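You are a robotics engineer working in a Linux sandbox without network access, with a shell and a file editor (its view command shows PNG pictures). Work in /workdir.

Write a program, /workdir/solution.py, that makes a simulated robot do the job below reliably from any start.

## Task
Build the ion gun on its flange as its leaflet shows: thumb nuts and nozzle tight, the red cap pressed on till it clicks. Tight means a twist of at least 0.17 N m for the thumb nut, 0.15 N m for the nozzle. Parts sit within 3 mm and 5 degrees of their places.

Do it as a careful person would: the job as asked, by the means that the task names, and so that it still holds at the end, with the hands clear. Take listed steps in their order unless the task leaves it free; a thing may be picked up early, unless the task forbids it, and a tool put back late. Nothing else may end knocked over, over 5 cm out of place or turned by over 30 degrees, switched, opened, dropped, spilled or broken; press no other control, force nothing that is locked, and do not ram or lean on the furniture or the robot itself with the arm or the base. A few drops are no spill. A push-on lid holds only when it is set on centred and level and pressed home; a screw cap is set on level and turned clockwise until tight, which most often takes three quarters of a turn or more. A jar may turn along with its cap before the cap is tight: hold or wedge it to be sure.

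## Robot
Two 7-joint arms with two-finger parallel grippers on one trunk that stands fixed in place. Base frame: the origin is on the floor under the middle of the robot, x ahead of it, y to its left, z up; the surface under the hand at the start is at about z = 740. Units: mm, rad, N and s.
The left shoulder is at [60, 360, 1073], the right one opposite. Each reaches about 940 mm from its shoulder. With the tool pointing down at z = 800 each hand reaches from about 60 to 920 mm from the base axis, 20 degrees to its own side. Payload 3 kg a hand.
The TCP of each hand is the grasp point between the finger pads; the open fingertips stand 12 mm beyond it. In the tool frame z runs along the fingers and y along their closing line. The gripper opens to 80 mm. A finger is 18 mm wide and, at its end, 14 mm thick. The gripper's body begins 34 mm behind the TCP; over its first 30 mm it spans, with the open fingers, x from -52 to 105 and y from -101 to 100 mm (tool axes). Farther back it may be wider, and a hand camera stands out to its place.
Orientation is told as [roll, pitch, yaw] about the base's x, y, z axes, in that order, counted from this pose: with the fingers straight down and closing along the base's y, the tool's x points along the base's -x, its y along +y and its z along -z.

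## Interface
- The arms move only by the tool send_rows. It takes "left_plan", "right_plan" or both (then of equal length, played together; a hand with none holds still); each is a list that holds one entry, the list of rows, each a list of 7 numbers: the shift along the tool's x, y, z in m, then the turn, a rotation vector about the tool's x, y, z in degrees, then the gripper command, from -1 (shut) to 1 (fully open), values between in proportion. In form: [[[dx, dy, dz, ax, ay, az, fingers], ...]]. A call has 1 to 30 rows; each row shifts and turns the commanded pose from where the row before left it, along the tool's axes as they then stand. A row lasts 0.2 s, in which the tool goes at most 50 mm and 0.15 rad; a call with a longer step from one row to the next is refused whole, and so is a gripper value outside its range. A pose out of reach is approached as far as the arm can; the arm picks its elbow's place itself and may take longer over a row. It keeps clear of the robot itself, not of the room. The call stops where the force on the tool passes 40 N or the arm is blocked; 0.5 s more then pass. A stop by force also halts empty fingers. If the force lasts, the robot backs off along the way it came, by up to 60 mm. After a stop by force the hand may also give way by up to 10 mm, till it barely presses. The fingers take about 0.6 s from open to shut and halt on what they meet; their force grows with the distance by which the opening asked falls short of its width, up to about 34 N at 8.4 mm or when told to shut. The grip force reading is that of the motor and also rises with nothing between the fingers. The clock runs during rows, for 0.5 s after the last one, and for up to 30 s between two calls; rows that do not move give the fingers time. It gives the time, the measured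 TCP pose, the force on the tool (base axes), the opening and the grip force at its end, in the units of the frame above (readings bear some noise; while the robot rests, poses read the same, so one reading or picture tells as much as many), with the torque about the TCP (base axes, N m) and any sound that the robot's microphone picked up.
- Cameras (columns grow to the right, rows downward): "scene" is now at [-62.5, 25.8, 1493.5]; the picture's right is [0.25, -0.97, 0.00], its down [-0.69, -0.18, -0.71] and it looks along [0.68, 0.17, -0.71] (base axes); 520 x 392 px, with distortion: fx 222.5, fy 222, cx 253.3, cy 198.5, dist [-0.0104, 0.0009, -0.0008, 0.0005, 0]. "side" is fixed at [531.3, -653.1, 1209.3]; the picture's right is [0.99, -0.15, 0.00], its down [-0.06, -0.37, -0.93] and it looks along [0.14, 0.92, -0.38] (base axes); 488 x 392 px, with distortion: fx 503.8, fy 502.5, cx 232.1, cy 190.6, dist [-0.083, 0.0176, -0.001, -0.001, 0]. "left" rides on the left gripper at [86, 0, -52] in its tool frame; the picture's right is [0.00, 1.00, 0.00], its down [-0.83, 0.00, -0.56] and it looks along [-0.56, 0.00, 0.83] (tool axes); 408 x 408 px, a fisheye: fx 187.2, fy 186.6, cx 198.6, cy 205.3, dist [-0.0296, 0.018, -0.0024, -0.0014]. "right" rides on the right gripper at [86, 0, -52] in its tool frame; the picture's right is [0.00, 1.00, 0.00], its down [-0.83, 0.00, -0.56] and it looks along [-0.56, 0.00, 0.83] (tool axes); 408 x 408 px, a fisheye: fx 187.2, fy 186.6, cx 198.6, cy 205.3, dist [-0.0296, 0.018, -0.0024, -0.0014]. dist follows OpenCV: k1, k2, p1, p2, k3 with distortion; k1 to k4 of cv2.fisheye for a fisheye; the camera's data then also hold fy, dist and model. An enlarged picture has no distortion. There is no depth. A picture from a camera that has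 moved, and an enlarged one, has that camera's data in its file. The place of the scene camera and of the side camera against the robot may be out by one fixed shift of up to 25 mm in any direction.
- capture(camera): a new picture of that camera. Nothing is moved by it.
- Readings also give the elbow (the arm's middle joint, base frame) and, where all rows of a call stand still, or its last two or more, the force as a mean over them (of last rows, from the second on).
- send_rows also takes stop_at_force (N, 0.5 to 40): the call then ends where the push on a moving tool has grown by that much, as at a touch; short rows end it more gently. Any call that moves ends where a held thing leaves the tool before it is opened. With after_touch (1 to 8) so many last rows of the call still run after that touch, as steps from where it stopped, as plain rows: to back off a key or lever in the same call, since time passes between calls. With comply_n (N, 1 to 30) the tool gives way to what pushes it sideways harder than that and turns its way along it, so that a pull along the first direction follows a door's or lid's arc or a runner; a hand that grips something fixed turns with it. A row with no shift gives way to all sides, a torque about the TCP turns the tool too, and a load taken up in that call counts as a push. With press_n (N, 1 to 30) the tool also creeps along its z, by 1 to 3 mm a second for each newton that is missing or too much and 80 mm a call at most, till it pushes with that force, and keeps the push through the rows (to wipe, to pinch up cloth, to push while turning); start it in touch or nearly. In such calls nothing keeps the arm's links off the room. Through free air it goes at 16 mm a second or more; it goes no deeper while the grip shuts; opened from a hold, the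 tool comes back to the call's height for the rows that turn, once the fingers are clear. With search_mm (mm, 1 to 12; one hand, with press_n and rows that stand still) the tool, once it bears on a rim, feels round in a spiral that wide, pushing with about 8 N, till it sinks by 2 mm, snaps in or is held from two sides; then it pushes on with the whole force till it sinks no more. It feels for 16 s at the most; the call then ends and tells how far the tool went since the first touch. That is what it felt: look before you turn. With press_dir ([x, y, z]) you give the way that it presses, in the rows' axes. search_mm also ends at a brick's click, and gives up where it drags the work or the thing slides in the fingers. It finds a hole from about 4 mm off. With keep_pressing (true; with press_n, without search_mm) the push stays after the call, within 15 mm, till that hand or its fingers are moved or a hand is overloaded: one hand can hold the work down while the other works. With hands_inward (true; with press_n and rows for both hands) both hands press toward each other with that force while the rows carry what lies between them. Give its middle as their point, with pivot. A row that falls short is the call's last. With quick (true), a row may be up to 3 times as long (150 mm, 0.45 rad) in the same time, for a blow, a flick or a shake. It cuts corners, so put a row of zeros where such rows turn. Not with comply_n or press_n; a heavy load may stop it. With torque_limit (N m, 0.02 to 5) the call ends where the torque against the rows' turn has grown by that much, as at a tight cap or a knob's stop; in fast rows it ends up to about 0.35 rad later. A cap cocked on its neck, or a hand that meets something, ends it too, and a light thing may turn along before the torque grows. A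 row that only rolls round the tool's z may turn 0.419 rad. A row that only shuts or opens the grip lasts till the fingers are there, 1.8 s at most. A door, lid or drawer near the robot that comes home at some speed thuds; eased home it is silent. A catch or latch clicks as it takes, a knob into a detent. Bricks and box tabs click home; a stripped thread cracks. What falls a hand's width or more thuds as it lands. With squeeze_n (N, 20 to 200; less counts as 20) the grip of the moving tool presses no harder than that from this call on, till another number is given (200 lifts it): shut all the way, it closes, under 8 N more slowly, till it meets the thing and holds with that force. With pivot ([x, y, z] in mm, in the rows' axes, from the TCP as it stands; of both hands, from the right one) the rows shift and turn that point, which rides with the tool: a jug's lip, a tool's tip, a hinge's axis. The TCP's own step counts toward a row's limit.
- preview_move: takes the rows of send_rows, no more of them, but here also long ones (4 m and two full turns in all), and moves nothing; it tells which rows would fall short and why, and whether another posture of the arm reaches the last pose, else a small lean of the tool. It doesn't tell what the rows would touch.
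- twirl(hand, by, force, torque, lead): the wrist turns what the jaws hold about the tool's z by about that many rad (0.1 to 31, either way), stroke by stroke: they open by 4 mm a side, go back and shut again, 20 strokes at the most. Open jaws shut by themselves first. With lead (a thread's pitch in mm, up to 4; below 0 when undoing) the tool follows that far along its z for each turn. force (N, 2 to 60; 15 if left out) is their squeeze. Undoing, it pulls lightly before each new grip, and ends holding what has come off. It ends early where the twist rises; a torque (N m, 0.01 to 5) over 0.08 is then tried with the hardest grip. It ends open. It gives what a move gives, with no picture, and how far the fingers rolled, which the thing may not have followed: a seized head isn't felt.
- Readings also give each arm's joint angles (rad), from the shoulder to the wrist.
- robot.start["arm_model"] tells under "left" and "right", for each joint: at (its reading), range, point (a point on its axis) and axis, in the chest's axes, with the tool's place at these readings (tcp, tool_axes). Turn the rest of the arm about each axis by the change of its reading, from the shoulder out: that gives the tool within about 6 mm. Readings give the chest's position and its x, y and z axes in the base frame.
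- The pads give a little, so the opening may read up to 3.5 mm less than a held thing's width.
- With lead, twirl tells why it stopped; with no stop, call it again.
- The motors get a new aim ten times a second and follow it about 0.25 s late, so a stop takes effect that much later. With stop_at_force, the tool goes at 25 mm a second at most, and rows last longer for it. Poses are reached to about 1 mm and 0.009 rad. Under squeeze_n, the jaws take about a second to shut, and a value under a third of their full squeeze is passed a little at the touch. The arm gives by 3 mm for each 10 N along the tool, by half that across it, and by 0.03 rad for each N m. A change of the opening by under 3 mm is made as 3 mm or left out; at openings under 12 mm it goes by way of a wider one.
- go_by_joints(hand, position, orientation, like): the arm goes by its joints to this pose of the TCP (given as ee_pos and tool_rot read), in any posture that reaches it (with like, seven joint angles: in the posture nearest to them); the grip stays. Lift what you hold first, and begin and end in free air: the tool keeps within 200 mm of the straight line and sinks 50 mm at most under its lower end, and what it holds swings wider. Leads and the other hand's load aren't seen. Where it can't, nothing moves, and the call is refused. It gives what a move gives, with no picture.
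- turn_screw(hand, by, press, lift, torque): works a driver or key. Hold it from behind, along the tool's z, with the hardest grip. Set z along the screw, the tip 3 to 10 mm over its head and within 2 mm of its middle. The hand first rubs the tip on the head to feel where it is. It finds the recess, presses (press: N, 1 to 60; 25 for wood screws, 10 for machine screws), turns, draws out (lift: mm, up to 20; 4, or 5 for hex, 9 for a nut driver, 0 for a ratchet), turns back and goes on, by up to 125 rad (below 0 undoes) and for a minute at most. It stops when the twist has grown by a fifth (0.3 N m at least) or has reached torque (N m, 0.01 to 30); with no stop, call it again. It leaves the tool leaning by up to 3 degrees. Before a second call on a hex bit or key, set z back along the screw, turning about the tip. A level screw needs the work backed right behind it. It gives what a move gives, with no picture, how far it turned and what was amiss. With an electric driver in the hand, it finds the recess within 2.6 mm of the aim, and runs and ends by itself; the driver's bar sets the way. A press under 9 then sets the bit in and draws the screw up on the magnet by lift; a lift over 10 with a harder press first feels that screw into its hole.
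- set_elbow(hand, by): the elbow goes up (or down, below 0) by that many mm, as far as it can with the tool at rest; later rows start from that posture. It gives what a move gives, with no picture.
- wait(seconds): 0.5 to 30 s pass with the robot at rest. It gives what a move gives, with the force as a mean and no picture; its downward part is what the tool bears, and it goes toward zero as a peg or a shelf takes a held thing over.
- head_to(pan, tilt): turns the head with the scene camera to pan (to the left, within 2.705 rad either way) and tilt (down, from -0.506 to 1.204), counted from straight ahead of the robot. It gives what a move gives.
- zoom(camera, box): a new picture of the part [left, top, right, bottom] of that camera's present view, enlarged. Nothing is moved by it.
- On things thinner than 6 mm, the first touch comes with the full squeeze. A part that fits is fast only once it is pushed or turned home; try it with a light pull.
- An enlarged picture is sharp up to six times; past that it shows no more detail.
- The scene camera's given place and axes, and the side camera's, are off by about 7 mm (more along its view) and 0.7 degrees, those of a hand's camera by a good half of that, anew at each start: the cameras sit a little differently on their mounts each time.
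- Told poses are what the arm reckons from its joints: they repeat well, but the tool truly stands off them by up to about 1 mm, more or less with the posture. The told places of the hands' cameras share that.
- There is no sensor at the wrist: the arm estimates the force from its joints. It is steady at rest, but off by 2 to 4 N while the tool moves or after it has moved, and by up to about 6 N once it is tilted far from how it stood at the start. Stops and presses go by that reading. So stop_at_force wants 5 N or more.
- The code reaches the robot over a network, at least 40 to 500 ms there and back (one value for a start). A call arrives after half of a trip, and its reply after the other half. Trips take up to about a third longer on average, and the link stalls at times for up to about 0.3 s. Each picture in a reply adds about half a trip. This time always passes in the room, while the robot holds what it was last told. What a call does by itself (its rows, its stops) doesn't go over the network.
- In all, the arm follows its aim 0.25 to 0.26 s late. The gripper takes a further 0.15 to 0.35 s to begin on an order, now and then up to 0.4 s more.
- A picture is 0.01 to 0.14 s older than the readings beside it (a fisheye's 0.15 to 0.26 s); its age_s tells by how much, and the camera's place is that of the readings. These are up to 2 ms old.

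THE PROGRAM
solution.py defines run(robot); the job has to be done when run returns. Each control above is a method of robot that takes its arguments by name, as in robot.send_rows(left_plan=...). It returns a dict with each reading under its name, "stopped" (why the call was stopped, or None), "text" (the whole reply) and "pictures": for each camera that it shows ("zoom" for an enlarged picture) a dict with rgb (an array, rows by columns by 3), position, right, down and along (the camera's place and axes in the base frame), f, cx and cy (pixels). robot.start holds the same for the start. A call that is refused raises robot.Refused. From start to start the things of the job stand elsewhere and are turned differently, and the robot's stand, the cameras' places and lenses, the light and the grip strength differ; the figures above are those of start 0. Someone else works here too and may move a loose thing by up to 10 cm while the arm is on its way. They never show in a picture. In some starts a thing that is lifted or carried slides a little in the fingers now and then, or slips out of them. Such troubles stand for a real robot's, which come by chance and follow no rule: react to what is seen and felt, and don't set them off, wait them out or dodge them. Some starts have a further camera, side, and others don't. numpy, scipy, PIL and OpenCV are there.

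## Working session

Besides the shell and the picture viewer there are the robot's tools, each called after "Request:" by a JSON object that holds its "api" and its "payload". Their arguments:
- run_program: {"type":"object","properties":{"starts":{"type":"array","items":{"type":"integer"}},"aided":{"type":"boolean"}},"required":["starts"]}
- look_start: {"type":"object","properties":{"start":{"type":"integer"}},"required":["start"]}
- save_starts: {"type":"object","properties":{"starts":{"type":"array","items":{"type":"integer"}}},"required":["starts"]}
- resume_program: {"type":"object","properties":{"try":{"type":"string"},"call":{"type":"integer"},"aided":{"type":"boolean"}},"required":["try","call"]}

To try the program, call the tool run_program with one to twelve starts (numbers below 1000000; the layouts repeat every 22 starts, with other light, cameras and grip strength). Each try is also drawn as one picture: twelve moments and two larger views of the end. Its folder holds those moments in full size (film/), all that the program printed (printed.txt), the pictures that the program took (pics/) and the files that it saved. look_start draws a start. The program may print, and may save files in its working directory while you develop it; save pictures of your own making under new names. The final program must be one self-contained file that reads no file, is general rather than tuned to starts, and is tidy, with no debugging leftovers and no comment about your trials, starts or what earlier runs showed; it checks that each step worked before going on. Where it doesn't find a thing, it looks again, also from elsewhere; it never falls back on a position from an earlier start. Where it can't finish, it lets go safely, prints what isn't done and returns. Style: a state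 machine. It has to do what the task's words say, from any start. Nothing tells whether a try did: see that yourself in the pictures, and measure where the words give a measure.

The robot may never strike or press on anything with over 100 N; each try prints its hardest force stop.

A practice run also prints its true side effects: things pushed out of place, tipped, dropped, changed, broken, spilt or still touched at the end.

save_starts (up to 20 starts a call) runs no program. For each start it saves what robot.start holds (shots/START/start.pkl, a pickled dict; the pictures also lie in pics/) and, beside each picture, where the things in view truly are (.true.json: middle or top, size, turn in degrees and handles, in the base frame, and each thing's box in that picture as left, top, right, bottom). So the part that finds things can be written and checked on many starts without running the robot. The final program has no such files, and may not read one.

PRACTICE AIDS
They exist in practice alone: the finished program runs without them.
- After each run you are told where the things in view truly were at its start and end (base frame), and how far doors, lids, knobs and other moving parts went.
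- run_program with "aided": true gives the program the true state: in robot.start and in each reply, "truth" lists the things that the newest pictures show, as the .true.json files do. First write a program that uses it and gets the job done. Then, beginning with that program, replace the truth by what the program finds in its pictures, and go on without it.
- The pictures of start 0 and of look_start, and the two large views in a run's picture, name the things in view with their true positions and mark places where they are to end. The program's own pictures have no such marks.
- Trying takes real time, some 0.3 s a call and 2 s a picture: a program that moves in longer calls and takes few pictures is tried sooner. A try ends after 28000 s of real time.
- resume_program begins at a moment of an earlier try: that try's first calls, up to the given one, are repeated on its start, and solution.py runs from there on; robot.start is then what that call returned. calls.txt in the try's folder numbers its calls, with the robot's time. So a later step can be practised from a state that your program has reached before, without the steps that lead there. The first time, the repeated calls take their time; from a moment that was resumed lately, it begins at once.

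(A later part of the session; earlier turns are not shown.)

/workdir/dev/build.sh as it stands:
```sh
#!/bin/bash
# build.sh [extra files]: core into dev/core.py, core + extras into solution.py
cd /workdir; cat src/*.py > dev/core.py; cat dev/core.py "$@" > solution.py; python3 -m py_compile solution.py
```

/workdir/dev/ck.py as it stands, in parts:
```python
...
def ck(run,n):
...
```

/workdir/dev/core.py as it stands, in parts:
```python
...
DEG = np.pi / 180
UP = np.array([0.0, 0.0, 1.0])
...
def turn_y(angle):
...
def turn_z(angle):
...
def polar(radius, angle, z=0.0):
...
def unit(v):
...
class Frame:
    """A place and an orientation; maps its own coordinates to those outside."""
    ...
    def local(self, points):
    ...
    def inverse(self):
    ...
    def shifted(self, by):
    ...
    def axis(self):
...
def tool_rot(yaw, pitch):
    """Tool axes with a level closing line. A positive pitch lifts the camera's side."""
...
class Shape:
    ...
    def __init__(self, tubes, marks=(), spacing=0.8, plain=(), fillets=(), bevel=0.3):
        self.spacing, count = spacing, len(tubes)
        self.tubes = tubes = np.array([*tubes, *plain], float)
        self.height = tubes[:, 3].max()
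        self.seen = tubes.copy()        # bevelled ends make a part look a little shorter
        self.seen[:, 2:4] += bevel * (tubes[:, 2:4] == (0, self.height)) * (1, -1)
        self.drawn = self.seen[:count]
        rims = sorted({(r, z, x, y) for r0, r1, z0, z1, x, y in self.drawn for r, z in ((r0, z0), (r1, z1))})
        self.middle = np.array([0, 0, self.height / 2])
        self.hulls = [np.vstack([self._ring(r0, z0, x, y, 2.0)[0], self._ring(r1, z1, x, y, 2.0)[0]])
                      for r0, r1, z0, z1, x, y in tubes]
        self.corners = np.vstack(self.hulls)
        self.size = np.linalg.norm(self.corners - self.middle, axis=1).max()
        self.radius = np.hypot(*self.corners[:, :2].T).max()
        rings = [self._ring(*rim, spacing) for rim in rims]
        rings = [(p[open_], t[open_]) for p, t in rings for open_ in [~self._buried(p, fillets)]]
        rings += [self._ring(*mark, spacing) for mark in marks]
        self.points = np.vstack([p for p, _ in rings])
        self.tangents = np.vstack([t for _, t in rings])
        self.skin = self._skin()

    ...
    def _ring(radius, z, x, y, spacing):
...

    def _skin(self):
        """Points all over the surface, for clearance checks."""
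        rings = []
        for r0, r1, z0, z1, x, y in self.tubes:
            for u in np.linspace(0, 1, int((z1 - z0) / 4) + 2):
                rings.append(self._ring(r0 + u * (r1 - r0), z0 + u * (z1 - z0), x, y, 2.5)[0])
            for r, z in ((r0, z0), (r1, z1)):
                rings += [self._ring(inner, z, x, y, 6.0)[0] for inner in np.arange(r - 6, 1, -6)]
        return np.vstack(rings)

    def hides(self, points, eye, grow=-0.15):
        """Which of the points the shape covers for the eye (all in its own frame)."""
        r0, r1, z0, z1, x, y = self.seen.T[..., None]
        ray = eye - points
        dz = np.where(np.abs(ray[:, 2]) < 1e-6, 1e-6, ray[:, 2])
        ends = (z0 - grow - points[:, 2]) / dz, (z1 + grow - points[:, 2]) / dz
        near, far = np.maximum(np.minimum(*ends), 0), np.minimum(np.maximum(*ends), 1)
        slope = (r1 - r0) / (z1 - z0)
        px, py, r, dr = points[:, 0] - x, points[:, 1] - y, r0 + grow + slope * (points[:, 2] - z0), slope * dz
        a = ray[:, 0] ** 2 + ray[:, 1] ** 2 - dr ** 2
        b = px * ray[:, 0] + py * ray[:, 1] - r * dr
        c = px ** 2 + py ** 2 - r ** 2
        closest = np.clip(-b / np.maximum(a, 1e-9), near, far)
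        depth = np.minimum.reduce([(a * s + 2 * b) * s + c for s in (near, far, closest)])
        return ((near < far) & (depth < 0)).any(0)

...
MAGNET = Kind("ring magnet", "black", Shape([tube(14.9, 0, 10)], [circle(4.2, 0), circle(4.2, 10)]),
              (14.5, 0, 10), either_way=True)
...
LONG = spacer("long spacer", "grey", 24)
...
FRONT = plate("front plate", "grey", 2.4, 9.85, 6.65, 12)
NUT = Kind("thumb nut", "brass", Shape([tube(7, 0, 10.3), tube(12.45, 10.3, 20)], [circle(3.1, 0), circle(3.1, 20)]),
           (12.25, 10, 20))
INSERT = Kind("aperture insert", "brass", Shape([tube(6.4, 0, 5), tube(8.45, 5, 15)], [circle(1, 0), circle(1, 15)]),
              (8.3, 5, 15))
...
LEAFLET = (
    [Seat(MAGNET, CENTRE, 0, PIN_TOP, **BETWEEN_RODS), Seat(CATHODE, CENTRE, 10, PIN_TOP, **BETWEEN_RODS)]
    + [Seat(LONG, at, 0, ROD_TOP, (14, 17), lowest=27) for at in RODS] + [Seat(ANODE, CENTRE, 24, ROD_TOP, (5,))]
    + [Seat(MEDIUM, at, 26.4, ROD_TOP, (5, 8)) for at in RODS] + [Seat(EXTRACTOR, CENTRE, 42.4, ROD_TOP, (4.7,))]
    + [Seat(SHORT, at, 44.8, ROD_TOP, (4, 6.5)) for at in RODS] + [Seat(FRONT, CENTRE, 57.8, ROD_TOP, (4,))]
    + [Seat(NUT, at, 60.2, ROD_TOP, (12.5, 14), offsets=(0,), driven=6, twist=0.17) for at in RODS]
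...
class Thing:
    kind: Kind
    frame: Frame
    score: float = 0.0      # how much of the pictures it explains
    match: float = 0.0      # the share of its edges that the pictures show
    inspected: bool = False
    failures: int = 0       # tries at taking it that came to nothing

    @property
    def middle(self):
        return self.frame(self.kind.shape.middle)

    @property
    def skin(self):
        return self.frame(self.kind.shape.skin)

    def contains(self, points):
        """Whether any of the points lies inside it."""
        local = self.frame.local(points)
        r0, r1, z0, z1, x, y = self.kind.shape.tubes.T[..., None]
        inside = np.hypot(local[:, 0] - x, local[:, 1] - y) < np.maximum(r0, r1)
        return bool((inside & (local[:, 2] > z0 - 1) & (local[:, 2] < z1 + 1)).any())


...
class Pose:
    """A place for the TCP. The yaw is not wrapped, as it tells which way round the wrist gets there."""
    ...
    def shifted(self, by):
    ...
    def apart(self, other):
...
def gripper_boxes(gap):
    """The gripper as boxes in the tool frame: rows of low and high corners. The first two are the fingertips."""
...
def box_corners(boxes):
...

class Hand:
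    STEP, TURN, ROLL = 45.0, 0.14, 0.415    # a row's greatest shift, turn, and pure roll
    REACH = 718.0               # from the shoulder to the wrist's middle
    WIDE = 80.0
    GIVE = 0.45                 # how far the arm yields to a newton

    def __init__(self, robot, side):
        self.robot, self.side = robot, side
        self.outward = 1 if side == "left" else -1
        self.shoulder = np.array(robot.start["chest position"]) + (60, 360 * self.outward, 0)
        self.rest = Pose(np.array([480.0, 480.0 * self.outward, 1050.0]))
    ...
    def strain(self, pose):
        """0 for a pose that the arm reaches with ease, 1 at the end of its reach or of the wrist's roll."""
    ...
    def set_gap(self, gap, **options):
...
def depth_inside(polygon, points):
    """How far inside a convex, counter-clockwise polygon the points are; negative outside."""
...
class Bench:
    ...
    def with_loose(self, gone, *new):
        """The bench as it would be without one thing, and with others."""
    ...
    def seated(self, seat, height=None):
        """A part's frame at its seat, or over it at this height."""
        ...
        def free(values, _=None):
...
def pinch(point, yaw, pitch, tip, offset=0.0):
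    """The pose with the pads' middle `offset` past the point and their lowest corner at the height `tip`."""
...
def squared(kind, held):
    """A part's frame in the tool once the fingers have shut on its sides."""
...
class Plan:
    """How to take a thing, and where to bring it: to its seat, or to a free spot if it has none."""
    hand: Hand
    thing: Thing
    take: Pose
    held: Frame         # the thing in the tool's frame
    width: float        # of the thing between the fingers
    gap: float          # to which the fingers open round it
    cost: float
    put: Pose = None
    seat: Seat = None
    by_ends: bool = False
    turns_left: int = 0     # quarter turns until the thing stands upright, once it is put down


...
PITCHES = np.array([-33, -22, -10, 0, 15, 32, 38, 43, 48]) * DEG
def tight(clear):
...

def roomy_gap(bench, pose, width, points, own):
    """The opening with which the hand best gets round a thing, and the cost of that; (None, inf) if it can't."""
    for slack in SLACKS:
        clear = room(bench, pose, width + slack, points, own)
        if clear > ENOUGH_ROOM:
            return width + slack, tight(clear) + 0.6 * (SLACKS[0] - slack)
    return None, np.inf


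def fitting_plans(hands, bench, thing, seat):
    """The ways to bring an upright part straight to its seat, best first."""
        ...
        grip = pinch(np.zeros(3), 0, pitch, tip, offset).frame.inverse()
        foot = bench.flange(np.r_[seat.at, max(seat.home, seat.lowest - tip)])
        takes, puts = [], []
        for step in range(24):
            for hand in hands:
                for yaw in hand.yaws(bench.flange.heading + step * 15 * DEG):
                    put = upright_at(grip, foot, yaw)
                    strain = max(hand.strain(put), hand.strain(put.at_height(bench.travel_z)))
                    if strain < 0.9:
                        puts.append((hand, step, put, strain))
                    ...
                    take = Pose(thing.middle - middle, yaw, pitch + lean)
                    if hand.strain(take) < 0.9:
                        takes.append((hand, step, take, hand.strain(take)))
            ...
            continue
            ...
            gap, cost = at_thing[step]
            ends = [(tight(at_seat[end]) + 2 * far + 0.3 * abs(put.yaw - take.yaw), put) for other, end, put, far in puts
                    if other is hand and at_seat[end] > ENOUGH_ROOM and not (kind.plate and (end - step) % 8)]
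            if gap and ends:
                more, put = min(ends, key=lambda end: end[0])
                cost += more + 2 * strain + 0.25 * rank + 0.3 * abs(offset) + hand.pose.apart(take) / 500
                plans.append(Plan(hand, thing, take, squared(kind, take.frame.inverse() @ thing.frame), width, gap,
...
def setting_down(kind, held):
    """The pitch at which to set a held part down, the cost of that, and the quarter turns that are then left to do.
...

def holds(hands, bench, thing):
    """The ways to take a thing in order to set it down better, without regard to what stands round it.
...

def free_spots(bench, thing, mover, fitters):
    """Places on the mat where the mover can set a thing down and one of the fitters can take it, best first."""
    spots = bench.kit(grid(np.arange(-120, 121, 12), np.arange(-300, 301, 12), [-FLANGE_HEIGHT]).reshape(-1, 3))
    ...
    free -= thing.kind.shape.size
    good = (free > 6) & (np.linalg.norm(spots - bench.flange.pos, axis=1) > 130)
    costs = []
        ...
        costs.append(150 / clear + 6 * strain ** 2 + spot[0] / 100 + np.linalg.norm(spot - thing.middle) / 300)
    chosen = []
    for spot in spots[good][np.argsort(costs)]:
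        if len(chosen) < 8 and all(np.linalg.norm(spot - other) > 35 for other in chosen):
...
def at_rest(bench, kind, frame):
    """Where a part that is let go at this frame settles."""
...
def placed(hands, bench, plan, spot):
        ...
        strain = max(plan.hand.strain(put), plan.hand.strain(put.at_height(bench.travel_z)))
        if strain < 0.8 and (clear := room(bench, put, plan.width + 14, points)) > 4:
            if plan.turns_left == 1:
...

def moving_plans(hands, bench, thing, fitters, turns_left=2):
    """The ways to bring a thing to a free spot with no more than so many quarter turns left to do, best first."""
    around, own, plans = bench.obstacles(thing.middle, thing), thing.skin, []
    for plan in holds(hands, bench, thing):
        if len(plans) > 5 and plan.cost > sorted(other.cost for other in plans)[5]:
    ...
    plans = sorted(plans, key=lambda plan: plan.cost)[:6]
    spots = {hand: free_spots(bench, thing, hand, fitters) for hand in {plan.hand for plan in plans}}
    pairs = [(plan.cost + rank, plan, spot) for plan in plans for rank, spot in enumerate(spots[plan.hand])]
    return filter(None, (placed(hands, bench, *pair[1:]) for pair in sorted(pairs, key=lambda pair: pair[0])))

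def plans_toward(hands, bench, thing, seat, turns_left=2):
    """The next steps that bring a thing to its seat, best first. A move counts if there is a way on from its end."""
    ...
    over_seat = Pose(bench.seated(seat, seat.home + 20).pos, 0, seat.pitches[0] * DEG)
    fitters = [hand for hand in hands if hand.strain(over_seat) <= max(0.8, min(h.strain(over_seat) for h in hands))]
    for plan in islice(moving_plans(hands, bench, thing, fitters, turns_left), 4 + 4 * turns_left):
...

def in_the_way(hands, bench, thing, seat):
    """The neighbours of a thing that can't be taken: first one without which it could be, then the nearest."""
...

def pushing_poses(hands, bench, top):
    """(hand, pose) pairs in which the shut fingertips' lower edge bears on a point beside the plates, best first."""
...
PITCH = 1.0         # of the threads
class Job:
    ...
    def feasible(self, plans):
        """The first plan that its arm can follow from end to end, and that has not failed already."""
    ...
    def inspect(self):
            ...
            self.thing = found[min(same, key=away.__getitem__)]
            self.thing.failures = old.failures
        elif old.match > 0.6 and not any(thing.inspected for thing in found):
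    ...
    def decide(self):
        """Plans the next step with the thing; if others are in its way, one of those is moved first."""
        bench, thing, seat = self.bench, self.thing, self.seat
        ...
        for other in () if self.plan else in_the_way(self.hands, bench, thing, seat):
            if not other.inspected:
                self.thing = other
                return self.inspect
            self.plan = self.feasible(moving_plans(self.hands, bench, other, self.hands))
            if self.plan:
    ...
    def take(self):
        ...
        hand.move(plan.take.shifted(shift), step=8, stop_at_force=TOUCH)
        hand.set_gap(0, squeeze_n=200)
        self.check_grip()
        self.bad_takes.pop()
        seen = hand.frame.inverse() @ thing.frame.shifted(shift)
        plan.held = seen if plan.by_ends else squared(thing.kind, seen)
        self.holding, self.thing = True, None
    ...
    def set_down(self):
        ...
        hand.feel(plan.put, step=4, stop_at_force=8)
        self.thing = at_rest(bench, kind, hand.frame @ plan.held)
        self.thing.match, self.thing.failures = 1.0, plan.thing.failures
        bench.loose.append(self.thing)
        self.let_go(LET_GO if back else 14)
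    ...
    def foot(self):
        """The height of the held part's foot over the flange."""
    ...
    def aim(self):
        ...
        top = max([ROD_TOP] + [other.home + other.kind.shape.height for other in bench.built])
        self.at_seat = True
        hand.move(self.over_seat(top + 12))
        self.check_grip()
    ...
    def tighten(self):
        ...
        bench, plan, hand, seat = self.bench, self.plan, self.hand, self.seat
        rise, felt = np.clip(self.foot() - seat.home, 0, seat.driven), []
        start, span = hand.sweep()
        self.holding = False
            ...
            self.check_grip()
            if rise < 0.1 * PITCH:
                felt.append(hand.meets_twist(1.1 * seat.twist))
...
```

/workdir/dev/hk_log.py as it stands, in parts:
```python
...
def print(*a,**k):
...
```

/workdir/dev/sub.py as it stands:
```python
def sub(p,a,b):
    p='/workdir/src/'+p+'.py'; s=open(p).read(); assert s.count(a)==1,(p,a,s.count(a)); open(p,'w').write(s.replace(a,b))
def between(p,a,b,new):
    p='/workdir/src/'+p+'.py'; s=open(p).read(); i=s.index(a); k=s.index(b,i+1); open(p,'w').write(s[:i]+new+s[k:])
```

View /tmp/m.png

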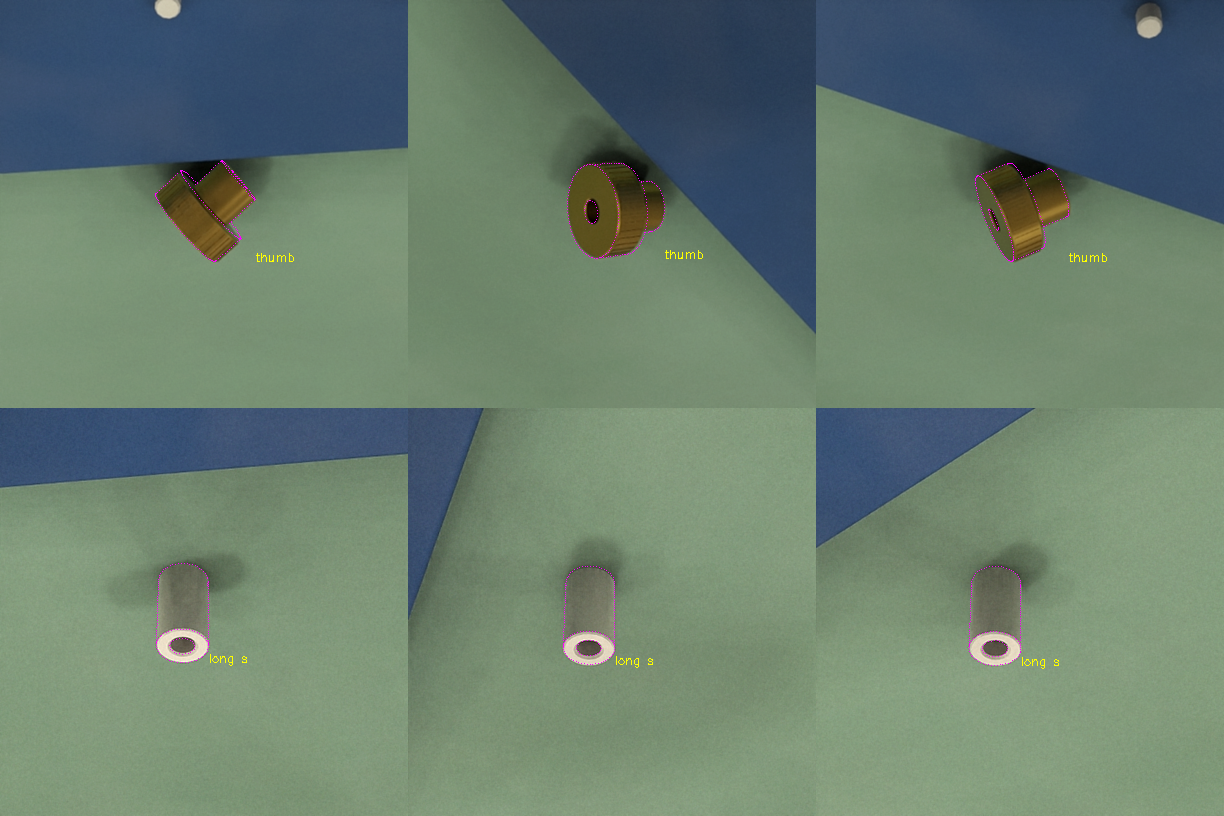

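```bash
cd /workdir/dev; cat t_plan.py; python3 - <<'E'
from sub import *
between('f_plan','def holds(hands','def free_spots','''def side_grip(thing, take):
    """(pose, thing in the tool, width, cost) of a grip on the thing's band; None if the pads miss too much of it."""
    radius, bottom, top = thing.kind.grip
    held = take.frame.inverse() @ thing.frame
    x, _, z = held(np.outer(np.linspace(bottom, top, 41), UP)).T
    contact = ((np.abs(x) < 8.2) & (z > -5.2) & (z < 11.2)).mean() * (top - bottom)
    if contact < 4.5:
        return None
    return take, squared(thing.kind, held), 2 * radius, 20 * abs(held.axis[1]) + 0.8 * max(0, 9 - contact)


def any_grip(thing, take):
    """The same for a grip on whatever lies between the pads; None if that tapers, so that it would be squeezed out."""
    points = take.frame.local(thing.frame(thing.kind.shape.fine_skin))
    depth = 9 - np.abs(points[:, ::2] - (0, 3)).max(1)
    inner, between, outer = (points[depth > margin] for margin in (1.5, 0, -1.5))
    if len(inner) < 40 or (taper := np.ptp(outer[:, 1]) - np.ptp(inner[:, 1])) > 1.8:
        return None
    low, high = between[:, 1].min(), between[:, 1].max()
    near, far = (between[np.abs(between[:, 1] - end) < 0.6].mean(0) for end in (low, high))
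    askew, off_centre = np.arccos(unit(far - near)[1]), np.linalg.norm((near + far)[::2] / 2 - (0, 3))
    take = take.shifted(take.frame.rot[:, 1] * (low + high) / 2)
    return take, take.frame.inverse() @ thing.frame, high - low, 3 + 3 * taper + 20 * askew + 0.7 * off_centre


def holds(hands, bench, thing, anyhow):
    """The ways to take a thing in order to set it down better, without regard to what stands round it.

    It is taken by its sides or its ends, or else `anyhow`. Each way's `put` is meant for a spot at the origin.
    """
    kind, frame = thing.kind, thing.frame
    band = frame(np.mean(kind.grip[1:]) * UP)
    lying = np.arctan2(frame.axis[1], frame.axis[0])
    yaws = np.r_[lying, lying + np.pi, bench.kit.heading + np.arange(24) * 15 * DEG]
    ways = [(yaw, any_grip if anyhow else side_grip, band) for yaw in yaws
            if anyhow or abs(frame.axis @ polar(1, yaw + np.pi / 2)) < 0.14]
    if abs(frame.tilt - np.pi / 2) < 20 * DEG:
        ways += [(lying + quarter, any_grip, thing.middle) for quarter in (np.pi / 2, -np.pi / 2)]
    floor = bench.floor(thing.middle[None])[0]
    tips = [tip for tip in floor + np.arange(-10.5, 24, 2.4) if bench.table_z + 1 < tip < thing.skin[:, 2].max() - 3]
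    plans = []
    for (yaw, gripped, point), pitch in product(ways, PITCHES):
        arms = [(hand, way) for hand in hands for way in hand.yaws(yaw) if hand.strain(Pose(point, way, pitch)) < 1.3]
        for offset, tip in product((0, 3, -3, 6, -6, 9, -9) + (11.5, -11.5) * anyhow, tips if arms else ()):
            grip = gripped(thing, pinch(point, yaw, pitch, tip, offset))
            if not grip:
                continue
            take, held, width, cost = grip
            put_pitch, more, left = setting_down(kind, held) if gripped is side_grip else (pitch, 12 + abs(pitch), 1)
            rot = tool_rot(0, put_pitch)
            lowest = (held(kind.shape.corners) @ rot[2]).min()
            drop = max(0.4, 1.6 + lowest - (GRIPPER_CORNERS @ rot[2]).min())
            if drop > 7 or more > 100:
                continue
            put = Pose(np.r_[-(rot @ held(kind.shape.middle))[:2], drop - lowest], 0, put_pitch)
            cost += more + 0.7 * drop + abs(pitch) + 0.02 * offset ** 2
            for hand, way in arms:
                pose = Pose(take.pos, way, pitch)
                if (strain := hand.strain(pose)) < 1:
                    plans.append(Plan(hand, thing, pose, held, width, 0, cost + 2 * strain + hand.pose.apart(pose) / 500,
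                                      put, by_sides=gripped is side_grip, turns_left=left))
    return sorted(plans, key=lambda plan: plan.cost)


''')
sub('f_plan','    by_ends: bool = False\n','    by_sides: bool = True\n')
sub('f_plan','def moving_plans(hands, bench, thing, fitters, turns_left=2):','def moving_plans(hands, bench, thing, fitters, turns_left=2, anyhow=False):')
sub('f_plan','in holds(hands, bench, thing):','in holds(hands, bench, thing, anyhow):')
between('f_plan','def in_the_way','def pushing_poses','''def neighbours(bench, thing):
    near = sorted((other for other in bench.loose if other is not thing),
                  key=lambda other: np.linalg.norm(other.middle - thing.middle))
    return [other for other in near[:4] if np.linalg.norm(other.middle - thing.middle) < 130]


''')
sub('d_hand','''

class Hand:''','''

GRIPPER_CORNERS = box_corners(gripper_boxes(0))


class Hand:''')
sub('b_shapes','self.skin = self._skin()','self.skin, self.fine_skin = self._skin(2.5, 4, 6), self._skin(1, 1, 1.5)')
between('b_shapes','    def _skin(self):','    def hides','''    def _skin(self, around, along, across):
        """Points all over the surface, so far apart round the sides, up them, and on the ends."""
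        rings = []
        for r0, r1, z0, z1, x, y in self.tubes:
            for u in np.linspace(0, 1, int((z1 - z0) / along) + 2):
                rings.append(self._ring(r0 + u * (r1 - r0), z0 + u * (z1 - z0), x, y, around)[0])
            for r, z in ((r0, z0), (r1, z1)):
                rings += [self._ring(inner, z, x, y, across)[0] for inner in np.arange(r - across, 1, -across)]
        return np.vstack(rings)

''')
between('g_job','        """Plans the next step with the thing;','            if not other.inspected','''        """Plans the next step with the thing. With no good way to take it, a neighbour is moved or any grip is tried."""
        hands, bench, thing, seat = self.hands, self.bench, self.thing, self.seat
        self.moves += 1
        if self.moves > self.MOVES + self.setbacks:
            return self.finish
        self.plan = self.feasible(plans_toward(hands, bench, thing, seat))
        if self.plan:
            return self.take
        near = neighbours(bench, thing)
        in_the_way = [other for other in near if any(plans_toward(hands, bench.with_loose(other), thing, seat))]
        if thing.failures or not in_the_way:
            self.plan = self.feasible(moving_plans(hands, bench, thing, hands, anyhow=True))
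        for other in () if self.plan else in_the_way + near:
''')
sub('g_job','moving_plans(self.hands, bench, other, self.hands)','moving_plans(hands, bench, other, hands)')
sub('g_job','''        hand.set_gap(0, squeeze_n=200)
''','''        hand.set_gap(0, squeeze_n=200)
        if not plan.by_sides and hand.width > 6:
            plan.width = hand.width     # the part may have turned in the fingers
''')
sub('g_job','plan.held = seen if plan.by_ends else squared(thing.kind, seen)','plan.held = squared(thing.kind, seen) if plan.by_sides else seen')
E
./build.sh; cat > t_y.py <<'E'
from ck import *
def sh(p): return f"{p.hand.side} take {p.take.pos} y{p.take.yaw/DEG:.0f} p{p.take.pitch/DEG:.0f} w {p.width:.1f} gap {p.gap:.1f} cost {p.cost:.1f} strain {p.hand.strain(p.take):.2f} put {p.put.pos} p{p.put.pitch/DEG:.0f} left {p.turns_left} held {p.held(p.thing.kind.shape.middle)}"
for run,n,k in(('022_start5',798,NUT),('022_start15',261,LONG)):
    job=ck(run,n); b=job.bench; t=max((t for t in b.loose if t.kind is k),key=lambda t:t.middle[0])
    for a in(False,True):
        t0=time.time(); P=list(islice(moving_plans(job.hands,b,t,job.hands,anyhow=a),4)); print(run,a,time.time()-t0)
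        for p in P: print('  ',sh(p))
E
python3 t_y.py
```

```text
from lib import *
for s in map(int,sys.argv[1:]):
    D,H,b,views=load(s); tr=truth(s); hands=list(H.values())
    b.loose=[Thing(KN[n],Frame(p,R),sc,m) for n,p,R,sc,m in pickle.load(open(f'/tmp/things{s}.pkl','rb'))]
    for t in b.loose:
        for x in tr:
            if x['name']=='long spacer' and t.kind is CATHODE and np.linalg.norm(x['centre']-t.middle)<9: t.kind=LONG; t.frame=Frame(np.array(x['centre'])-12*UP)
    print('start',s,b.flange.pos); t00=time.process_time(); moves=0
    for seat in LEAFLET:
        t=max((t for t in b.loose if t.kind is seat.kind),key=lambda t:t.score); log=f'{t.kind.name[:10]:10s}{b.flange.local(t.middle)[:2].round()} t{t.frame.tilt/DEG:.0f} '; t0=time.process_time()
        for n in range(6):
            p=next(plans_toward(hands,b,t,seat),None)
            if not p:
                for o in in_the_way(hands,b,t,seat):
                    p=next(moving_plans(hands,b,o,hands),None)
                    if p: log+='ASIDE '+o.kind.name; break
            if not p: log+='STUCK'; break
            if p.seat: log+=f'FIT {p.hand.side[0]}'; break
            u=p.thing; f=p.put.frame@p.held; drop=f(u.kind.shape.corners)[:,2].min()-b.mat_z; u.frame=at_rest(b,u.kind,f).frame; moves+=1
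            log+=f'{p.hand.side[0]} {"E" if abs(p.held.axis[1])>.5 else ""}p{p.take.pitch/DEG:.0f}>{p.put.pitch/DEG:.0f} d{drop:.0f} t{u.frame.tilt/DEG:.0f}|'
        if n>1 or 'STUCK' in log or 'ASIDE' in log or time.process_time()-t0>8 or len(sys.argv)==2: print(' ',log,round(time.process_time()-t0))
        b.loose.remove(t); b.built.append(seat)
    print(' time',round(time.process_time()-t00),'moves',moves,flush=True)
022_start5 False 0.0044574737548828125
022_start5 True 0.6386165618896484
   right take [878.93 -54.23 756.44] y186 p32 w 27.7 gap 36.7 cost 25.8 strain 0.99 put [ 672.1  -127.86  769.46] p32 left 1 held [-1.15 -1.69  6.39]
   right take [875.95 -54.54 756.44] y186 p32 w 27.7 gap 36.7 cost 26.7 strain 0.95 put [ 669.5  -126.36  769.46] p32 left 1 held [ 1.39 -1.69  7.98]
   right take [878.93 -54.23 756.44] y186 p32 w 27.7 gap 36.7 cost 25.8 strain 0.99 put [ 708.17 -122.65  769.46] p32 left 1 held [-1.15 -1.69  6.39]
   right take [878.93 -54.23 758.84] y186 p32 w 27.7 gap 36.7 cost 27.1 strain 0.98 put [ 672.1  -127.86  771.86] p32 left 1 held [-2.42 -1.69  8.42]
022_start15 False 0.21834588050842285
   left take [890.21  35.22 765.61] y-204 p48 w 13.4 gap 22.4 cost 5.8 strain 1.00 put [650.81 357.49 777.82] p48 left 0 held [-6.63  0.   13.01]
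   left take [887.64  36.36 761.  ] y-204 p43 w 13.4 gap 22.4 cost 6.0 strain 1.00 put [648.37 356.08 773.22] p43 left 0 held [-0.27  0.   12.09]
   left take [887.64  36.36 763.4 ] y-204 p43 w 13.4 gap 22.4 cost 6.5 strain 0.99 put [648.37 356.08 775.62] p43 left 0 held [-1.91  0.   13.85]
   left take [890.21  35.22 765.61] y-204 p48 w 13.4 gap 22.4 cost 5.8 strain 1.00 put [621.58 377.63 777.82] p48 left 0 held [-6.63  0.   13.01]
022_start15 True 0.36820483207702637
   left take [890.21  35.22 765.61] y-204 p48 w 14.0 gap 23.0 cost 24.6 strain 1.00 put [650.81 357.49 777.82] p48 left 1 held [-6.63 -0.   13.01]
   left take [887.64  36.36 761.  ] y-204 p43 w 14.0 gap 23.0 cost 25.1 strain 1.00 put [648.37 356.08 773.22] p43 left 1 held [-0.27 -0.   12.09]
   left take [887.64  36.36 763.4 ] y-204 p43 w 14.0 gap 23.0 cost 25.1 strain 0.99 put [648.37 356.08 775.62] p43 left 1 held [-1.91 -0.   13.85]
   left take [890.21  35.22 768.01] y-204 p48 w 14.0 gap 23.0 cost 25.3 strain 0.99 put [650.81 357.49 780.22] p48 left 1 held [-8.42 -0.   14.61]
```

```bash
cd /workdir/dev; python3 - <<'E'
from sub import *
sub('f_plan','''                    plans.append(Plan(hand, thing, pose, held, width, 0, cost + 2 * strain + hand.pose.apart(pose) / 500,
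                                      put, by_sides=gripped is side_grip, turns_left=left))
''','''                    effort = 2 * strain + 6 * strain ** 20 + hand.pose.apart(pose) / 500
                    plans.append(Plan(hand, thing, pose, held, width, 0, cost + effort, put,
                                      by_sides=gripped is side_grip, turns_left=left))
''')
sub('g_job','''        rise, felt = np.clip(self.foot() - seat.home, 0, seat.driven), []
''','''        rise, felt = min(self.rise + 0.5, seat.driven), []
''')
sub('g_job','if rise < 0.1 * PITCH:','if rise < 0:')
sub('g_job','''        self.at_seat = True
''','''        self.at_seat, self.rise = True, seat.entry - seat.home
''')
E
./build.sh; cat > t_rand.py <<'E'
from ck import *
job=ck('022_start5',798); b=job.bench; b.built=[]; hands=job.hands
rng=np.random.default_rng(int(sys.argv[1])); N=0; t00=time.time()
while time.time()-t00<float(sys.argv[2]):
    k=rng.choice([0,1,2,5,6,9,10,13,14,14,17,18,19]); seat=LEAFLET[k]; kind=seat.kind; b.built=LEAFLET[:k]
    tilt=0 if kind.plate else rng.choice([0,64 if kind is NUT else 90,180*(not kind.either_way)])
    if kind is MAGNET: tilt=0
    rot=turn_z(rng.uniform(0,7))@turn_y(tilt*DEG); p=np.array([rng.choice([rng.uniform(500,890),rng.uniform(820,890)]),rng.uniform(-400,500),0])
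    f=Frame(p-rot@kind.shape.middle,rot); fl=b.floor(f(kind.shape.corners))
    if np.ptp(fl) or np.linalg.norm((p-b.flange.pos)[:2])<66+kind.shape.size: continue
    f=f.shifted((fl[0]-f(kind.shape.corners)[:,2].min())*UP); t=Thing(kind,f); b.loose=[t]; N+=1
    log=f'{kind.name[:10]:10s}{t.middle.round()} t{tilt} h{f.heading/DEG:.0f} edge {depth_inside(b.mat,t.middle):.0f} gun {np.linalg.norm((p-b.flange.pos)[:2]):.0f} d {min(np.linalg.norm(t.middle-h.shoulder) for h in hands):.0f} '; t0=time.process_time()
    for n in range(6):
        p=next(plans_toward(hands,b,t,seat),None)
        if not p: p=next(moving_plans(hands,b,t,hands,anyhow=True),None); log+='ANY'
        if not p: log+='STUCK'; break
        if p.seat: log+=f'FIT {p.hand.side[0]}'; break
        f=p.put.frame@p.held; drop=f(kind.shape.corners)[:,2].min()-b.mat_z; t.frame=at_rest(b,kind,f).frame
        log+=f'{p.hand.side[0]} {"" if p.by_sides else "E"}p{p.take.pitch/DEG:.0f}>{p.put.pitch/DEG:.0f} d{drop:.0f} t{t.frame.tilt/DEG:.0f}|'
    if n>3 or 'ANY' in log or time.process_time()-t0>15: print(' ',log,round(time.process_time()-t0),flush=True)
print(N)
E
(python3 t_rand.py 1 240 > /tmp/a.txt & python3 t_rand.py 2 240 > /tmp/b.txt; wait); cat /tmp/a.txt /tmp/b.txt
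```

```text
  thumb nut [875.  87. 751.] t64 h33 edge -27 gun 171 d 918 ANYl Ep32>32 d0 t90|l p-33>48 d0 t0|FIT l 2
  front plat[ 856. -267.  746.] t0 h-23 edge -99 gun 423 d 865 ANYSTUCK 3
  extractor [ 624. -239.  746.] t0 h150 edge -48 gun 378 d 663 ANYSTUCK 5
  front plat[ 602. -305.  746.] t0 h2 edge -111 gun 447 d 636 ANYSTUCK 5
  extractor [ 844. -223.  746.] t0 h-106 edge -55 gun 378 d 860 ANYSTUCK 3
  anode plat[ 857. -266.  747.] t0 h118 edge -98 gun 422 d 866 ANYSTUCK 3
  front plat[ 560. -270.  746.] t0 h22 edge -72 gun 426 d 604 ANYSTUCK 5
  red cap   [839.  95. 759.] t180 h-154 edge 8 gun 135 d 881 l p15>15 d0 t180|l p48>-33 d5 t90|l p48>-33 d5 t0|FIT l 28
  red cap   [859. 158. 747.] t180 h-158 edge -18 gun 153 d 886 l p15>15 d0 t180|l p48>-33 d5 t90|l p48>-33 d5 t0|FIT l 25
52
  short spac[863. 346. 747.] t90 h176 edge -41 gun 266 d 867 l p-22>-22 d0 t90|l p0>0 d0 t90|l p0>0 d0 t90|l p0>0 d0 t90|l p0>0 d0 t90|l p0>0 d0 t90| 8
  anode plat[ 887. -347.  747.] t0 h114 edge -182 gun 508 d 889 ANYSTUCK 2
  aperture i[534. -53. 747.] t180 h67 edge -59 gun 253 d 652 ANYr Ep0>0 d0 t180|ANYr Ep0>0 d0 t180|ANYr Ep0>0 d0 t180|ANYr Ep0>0 d0 t180|ANYr Ep0>0 d0 t180|ANYr Ep0>0 d0 t180| 93
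  thumb nut [ 850. -134.  763.] t64 h107 edge 22 gun 299 d 878 ANYr Ep-22>-22 d0 t90|r p48>-33 d0 t0|FIT l 5
  front plat[ 525. -321.  746.] t0 h93 edge -119 gun 486 d 570 ANYSTUCK 5
  aperture i[859.  90. 748.] t90 h7 edge -10 gun 155 d 903 ANYl Ep-22>-22 d0 t90|l p0>0 d0 t90|l p43>-33 d4 t0|FIT l 6
  thumb nut [781. 169. 762.] t0 h-178 edge 58 gun 83 d 808 l p0>0 d0 t0|FIT l 42
  aperture i[ 837. -350.  747.] t180 h-42 edge -180 gun 496 d 843 ANYr Ep0>0 d0 t180|ANYr Ep0>0 d0 t180|ANYr Ep0>0 d0 t180|ANYr Ep0>0 d0 t180|ANYr Ep0>0 d0 t180|ANYr Ep0>0 d0 t180| 88
39
```

```bash
cd /workdir/dev; cat > t_y.py <<'E'
from ck import *
def sh(p): return f"{p.hand.side} take {p.take.pos} y{p.take.yaw/DEG:.0f} p{p.take.pitch/DEG:.0f} w {p.width:.1f} cost {p.cost:.1f} put {p.put.pos} y{p.put.yaw/DEG:.0f} p{p.put.pitch/DEG:.0f} left {p.turns_left} held {p.held(p.thing.kind.shape.middle)}"
job=ck('022_start5',798); b=job.bench; hands=job.hands
b.built=LEAFLET[:17]; seat=LEAFLET[17]
t=Thing(INSERT,Frame(np.array([534,-53,755.]),turn_y(np.pi))); b.loose=[t]
print([h.strain(Pose(b.seated(seat, seat.home + 20).pos)) for h in hands])
for left in(2,0,-1):
    print(len(fitting_plans(hands,b,t,seat)))
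    P=list(islice(moving_plans(hands,b,t,hands,left),5))
    for p in P: print('  ',sh(p))
    if P: t.frame=at_rest(b,t.kind,P[0].put.frame@P[0].held).frame
b.built=LEAFLET[:13]; seat=LEAFLET[13]
t=Thing(FRONT,Frame(np.array([602,-305,740.]))); b.loose=[t]
P=holds(hands,b,t,False); print(len(P),sh(P[0])); print(free_spots(b,t,hands[1],hands))
E
python3 t_y.py; grep -h "plan.*apert" ../runs/022_start1[013]/dev.txt
```

```text
[0, np.float64(1.0853375067454607)]
0
   right take [529.23 -50.87 756.21] y156 p48 w 16.6 cost 22.8 put [ 678.92 -134.34  771.83] y120 p-33 left 1 held [-2.97  0.    9.71]
   right take [528.84 -52.17 756.21] y171 p48 w 16.6 cost 22.8 put [ 678.92 -134.34  771.83] y120 p-33 left 1 held [-2.97  0.    9.71]
   right take [529.94 -49.7  756.21] y141 p48 w 16.6 cost 22.8 put [ 678.92 -134.34  771.83] y120 p-33 left 1 held [-2.97  0.    9.71]
   right take [528.8  -53.54 756.21] y186 p48 w 16.6 cost 22.8 put [ 678.92 -134.34  771.83] y120 p-33 left 1 held [-2.97  0.    9.71]
   right take [533.46 -47.8  756.21] y96 p48 w 16.6 cost 22.8 put [ 678.92 -134.34  771.83] y120 p-33 left 1 held [-2.97  0.    9.71]
0
   right take [ 671.17 -120.91  768.21] y120 p48 w 16.6 cost 7.3 put [ 675.03 -134.08  771.83] y90 p-33 left 0 held [-0.62  0.   10.96]
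   right take [ 671.17 -120.91  768.21] y120 p48 w 16.6 cost 7.3 put [ 710.84 -130.38  771.83] y90 p-33 left 0 held [-0.62  0.   10.96]
   right take [ 672.67 -123.5   768.21] y120 p48 w 16.6 cost 8.3 put [ 675.03 -134.55  771.83] y90 p-33 left 0 held [-2.62  0.    8.73]
   right take [ 669.67 -118.31  768.21] y120 p48 w 16.6 cost 8.6 put [ 675.03 -133.61  772.61] y90 p-33 left 0 held [ 1.39  0.   13.19]
   right take [ 671.17 -120.91  770.61] y120 p48 w 16.6 cost 8.7 put [ 675.03 -136.45  771.83] y90 p-33 left 0 held [-2.4   0.   12.56]
72
1526 right take [ 602.   -305.    753.49] y36 p0 w 19.7 cost 1.0 put [-0.   -0.   13.89] y0 p0 left 0 held [0.   0.   7.49]
[array([671.3 , 258.07, 751.99]), array([705.87, 273.71, 751.99]), array([678.29, 307.05, 751.99]), array([625.6 , 349.85, 751.99]), array([662.65, 341.62, 751.99]), array([742.92, 265.48, 751.99]), array([714.1 , 310.75, 751.99]), array([698.46, 345.33, 751.99])]
    plan right aperture insert take y174 p48 gap 25.6 put [ 612. -284.  771.] y90 p-33 left 1 held [-0.15  0.    3.14]
    plan right aperture insert take y0 p-0 gap 25.6 put [703. -31. 855.] y-7 p0 FIT held [ 4.  0. 21.]
    plan left aperture insert take y0 p-0 gap 25.6 put [714. 115. 856.] y-64 p0 FIT held [-4.  0. 21.]
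    plan left aperture insert take y0 p0 gap 25.6 put [721.  52. 857.] y-63 p0 FIT held [-4. -0. 21.]
```

```bash
cd /workdir/dev; python3 - <<'E'
from sub import *
sub('f_plan','''def roomy_gap(''','''def effort(strain):
    return 2 * strain + 6 * strain ** 20


def roomy_gap(''')
sub('f_plan','''                    effort = 2 * strain + 6 * strain ** 20 + hand.pose.apart(pose) / 500
                    plans.append(Plan(hand, thing, pose, held, width, 0, cost + effort, put,
                                      by_sides=gripped is side_grip, turns_left=left))
''','''                    total = cost + effort(strain) + hand.pose.apart(pose) / 500
                    plans.append(Plan(hand, thing, pose, held, width, 0, total, put, None, gripped is side_grip, left))
''')
sub('f_plan','if strain < 0.9:','if strain < 0.98:')
sub('f_plan','if hand.strain(take) < 0.9:','if hand.strain(take) < 0.95:')
sub('f_plan','''            ends = [(tight(at_seat[end]) + 2 * far + 0.3 * abs(put.yaw - take.yaw), put) for other, end, put, far in puts
''','''            ends = [(tight(at_seat[end]) + effort(far) + 0.3 * abs(put.yaw - take.yaw), put)
                    for other, end, put, far in puts
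''')
sub('f_plan','cost += more + 2 * strain + 0.25','cost += more + effort(strain) + 0.25')
between('f_plan','    good = (free > 6)','    chosen = []\n    for spot','''    from_gun = np.linalg.norm(spots - bench.flange.pos, axis=1)
    good, costs = (free > 6) & (from_gun > 105), []
    for spot, clear, away in zip(spots[good], free[good], from_gun[good]):
        pose = Pose(spot + 20 * UP)
        strain = max(mover.strain(pose), min(hand.strain(pose) for hand in takers))
        costs.append(150 / clear + 3 * effort(strain) + 0.15 * max(0, 135 - away) + spot[0] / 100
                     + np.linalg.norm(spot - thing.middle) / 300)
''')
sub('f_plan','''def free_spots(bench, thing, mover, fitters):
    """Places on the mat where the mover can set a thing down and one of the fitters can take it, best first."""''','''def free_spots(bench, thing, mover, takers):
    """Places on the mat where the mover can set a thing down and one of the takers can get it, best first."""''')
between('f_plan','    spots = {hand: free_spots','    return filter(None','''    spots = {(hand, left): free_spots(bench, thing, hand, hands if left else fitters)
             for hand, left in {(plan.hand, plan.turns_left) for plan in plans}}
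    pairs = [(plan.cost + rank, plan, spot) for plan in plans
             for rank, spot in enumerate(spots[plan.hand, plan.turns_left])]
''')
sub('f_plan','if strain < 0.8 and (clear','if strain < 0.9 and (clear')
sub('f_plan','hand.strain(over_seat) <= max(0.8,','hand.strain(over_seat) <= max(0.95,')
sub('b_shapes','''came to nothing
''','''came to nothing
    turns_left: int = 3     # quarter turns to stand it up, as reckoned when it was set down
''')
sub('g_job','self.thing.failures = old.failures','self.thing.failures, self.thing.turns_left = old.failures, old.turns_left')
sub('g_job','''        self.thing = at_rest(bench, kind, hand.frame @ plan.held)
        self.thing.match, self.thing.failures = 1.0, plan.thing.failures
''','''        self.thing = replace(at_rest(bench, kind, hand.frame @ plan.held), match=1.0, failures=plan.thing.failures,
                             turns_left=plan.turns_left)
''')
sub('g_job','''        self.plan = self.feasible(plans_toward(hands, bench, thing, seat))
        if self.plan:
            return self.take
''','''        for turns_left in sorted({thing.turns_left - 1, 2}):
            self.plan = self.feasible(plans_toward(hands, bench, thing, seat, turns_left))
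            if self.plan:
                return self.take
''')
s=open('t_rand.py').read()
s=s.replace("p=next(plans_toward(hands,b,t,seat),None)","p=next(plans_toward(hands,b,t,seat,t.turns_left-1),None) or next(plans_toward(hands,b,t,seat),None)").replace("t.frame=at_rest","t.turns_left=p.turns_left; t.frame=at_rest")
open('t_rand.py','w').write(s)
E
./build.sh; (python3 t_rand.py 1 300 > /tmp/a.txt & python3 t_rand.py 2 300 > /tmp/b.txt; wait); cat /tmp/a.txt /tmp/b.txt
```

```text
  thumb nut [875.  87. 751.] t64 h33 edge -27 gun 171 d 918 ANYl Ep32>32 d0 t90|l p-33>48 d0 t0|FIT l 2
  front plat[ 856. -267.  746.] t0 h-23 edge -99 gun 423 d 865 ANYSTUCK 3
  extractor [ 624. -239.  746.] t0 h150 edge -48 gun 378 d 663 ANYSTUCK 6
  front plat[ 602. -305.  746.] t0 h2 edge -111 gun 447 d 636 ANYSTUCK 5
  extractor [ 844. -223.  746.] t0 h-106 edge -55 gun 378 d 860 ANYSTUCK 4
  anode plat[ 857. -266.  747.] t0 h118 edge -98 gun 422 d 866 ANYSTUCK 4
  front plat[ 560. -270.  746.] t0 h22 edge -72 gun 426 d 604 ANYSTUCK 6
  red cap   [839.  95. 759.] t180 h-154 edge 8 gun 135 d 881 l p15>15 d0 t180|l p48>-33 d5 t90|l p48>-33 d5 t0|FIT l 27
  red cap   [859. 158. 747.] t180 h-158 edge -18 gun 153 d 886 l p15>15 d0 t180|l p48>-33 d5 t90|l p48>-33 d5 t0|FIT l 25
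  extractor [ 859. -222.  746.] t0 h-39 edge -55 gun 383 d 875 ANYSTUCK 3
  red cap   [870. 251. 747.] t180 h-153 edge -38 gun 202 d 880 ANYl Ep-10>-10 d0 t180|l p48>-33 d5 t90|l p48>-33 d5 t0|FIT l 31
  extractor [ 737. -106.  758.] t0 h132 edge 73 gun 237 d 788 ANYSTUCK 12
69
  anode plat[ 887. -347.  747.] t0 h114 edge -182 gun 508 d 889 ANYSTUCK 3
  thumb nut [ 850. -134.  763.] t64 h107 edge 22 gun 299 d 878 ANYr Ep-22>-22 d0 t90|r p48>-33 d0 t0|FIT l 5
  front plat[ 525. -321.  746.] t0 h93 edge -119 gun 486 d 570 ANYSTUCK 6
  aperture i[859.  90. 748.] t90 h7 edge -10 gun 155 d 903 ANYl Ep-22>-22 d0 t90|l p0>0 d0 t90|l p43>-33 d4 t0|FIT l 7
  thumb nut [781. 169. 762.] t0 h-178 edge 58 gun 83 d 808 l p0>0 d0 t0|FIT l 41
  thumb nut [ 883. -217.  751.] t64 h102 edge -52 gun 387 d 895 ANYr Ep32>32 d0 t90|r p48>-33 d0 t0|FIT l 3
  red cap   [822. 113. 759.] t180 h-31 edge 24 gun 114 d 860 l p-10>-10 d0 t180|l p48>-33 d5 t90|l p48>-33 d5 t0|FIT l 31
  thumb nut [645.  66. 762.] t0 h-36 edge 64 gun 90 d 725 r p-22>-22 d0 t0|FIT l 20
  front plat[ 518. -364.  746.] t0 h-77 edge -161 gun 529 d 563 ANYSTUCK 5
  front plat[ 556. -299.  746.] t0 h62 edge -100 gun 455 d 597 ANYSTUCK 6
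  anode plat[ 876. -269.  747.] t0 h81 edge -104 gun 432 d 884 ANYSTUCK 3
  front plat[ 866. -299.  746.] t0 h180 edge -132 gun 457 d 872 ANYSTUCK 3
  extractor [ 656. -268.  746.] t0 h103 edge -80 gun 401 d 686 ANYSTUCK 6
91
```

```bash
cd /workdir; free -m | head -2; grep -h -E "held|rise|lower|PRESS|confirm" runs/022_start*/dev.txt | python3 -c "
import sys,re,numpy as np
H=[];R=[];L=[];C=[]
for l in sys.stdin:
    n=[float(x) for x in re.findall(r'-?\d+\.\d*(?:e-?\d+)?',l)]
    w=l.split()[0]
    if w=='held': H.append(n)
    elif w=='rise': R.append(n[0] if n else 99)
    elif w=='lower': L.append(n)
    elif w=='PRESS': print(l[:200])
    elif w=='confirm' and n: C.append(n)
np.set_printoptions(precision=2,suppress=True,linewidth=150)
H=np.array(H);print(len(H)); print(H[(abs(H[:,:3]).max(1)>1.2)|(abs(H[:,3:6]).max(1)>3)])
print(np.sort(R)[[0,1,2,3,-6,-5,-4,-3,-2,-1]]); L=np.array(L); print(L[(abs(L[:,4:]).max(1)>7)|(L[:,1]-L[:,0]>1.8)]); print(np.sort(np.linalg.norm(C,axis=1))[-8:])
"
```

```text
               total        used        free      shared  buff/cache   available
Mem:            3984         347        3389          13         481        3637
    PRESS ['clock: 1839.4', 'left_ee_pos: [712.4, 116.3, 855.6]', 'left_tool_rot: [0.011, -0.018, -1.122]', 'left_ft_force: [1.6, -1.8, 1.4]', 'left_mean force: [1.01, -1.72, 8.88]', 'left_ft_torque: 
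    PRESS ['clock: 868.9', 'left_ee_pos: [710.5, 58.8, 830.4]', 'left_tool_rot: [0.011, 0.009, -2.205]', 'left_ft_force: [1.7, -1.2, 1.0]', 'left_mean force: [-1.42, -0.04, 5.45]', 'left_ft_torque: [0
    PRESS ['clock: 1451.1', 'left_ee_pos: [731.5, 86.7, 855.3]', 'left_tool_rot: [0.012, 0.047, -2.218]', 'left_ft_force: [1.3, -1.3, 0.1]', 'left_mean force: [-2.52, 0.02, 6.25]', 'left_ft_torque: [0
    PRESS ['clock: 1635.6', 'left_ee_pos: [688.6, 95.4, 794.1]', 'left_tool_rot: [0.0, -0.536, -0.129]', 'left_ft_force: [-1.3, -1.3, -0.4]', 'left_mean force: [-3.27, 0.93, 6.78]', 'left_ft_torque: [
    PRESS ['clock: 1457.7', 'left_ee_pos: [718.9, 52.9, 855.3]', 'left_tool_rot: [0.009, -0.019, -1.103]', 'left_ft_force: [-0.8, 0.5, 2.0]', 'left_mean force: [-1.71, -0.11, 8.41]', 'left_ft_torque: 
120
[[-0.31 -0.32  0.02  0.13 -2.16 -3.44 15.1 ]
 [-0.12 -0.14  3.17  0.   -1.68 -0.02 32.3 ]]
[-2.52 -1.91 -1.61 -1.57  1.36  1.55  3.5   3.95  4.49  4.96]
[[65.1  68.7  -0.04  0.28 -2.    0.4  10.  ]
 [45.1  69.    0.73 -0.12 -1.4  -1.1  -2.1 ]
 [65.1  67.9  -0.13  0.06 -5.2   0.5   3.9 ]
 [ 5.3  11.   -0.6  -0.19 -2.6   1.6   0.1 ]
 [65.1  67.8  -0.18 -0.23 -2.9   1.    6.8 ]
 [ 5.3   7.5   0.22  0.21 -2.7  -1.3   6.5 ]]
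[1.38 1.4  1.44 1.45 1.53 1.68 1.94 2.36]
```

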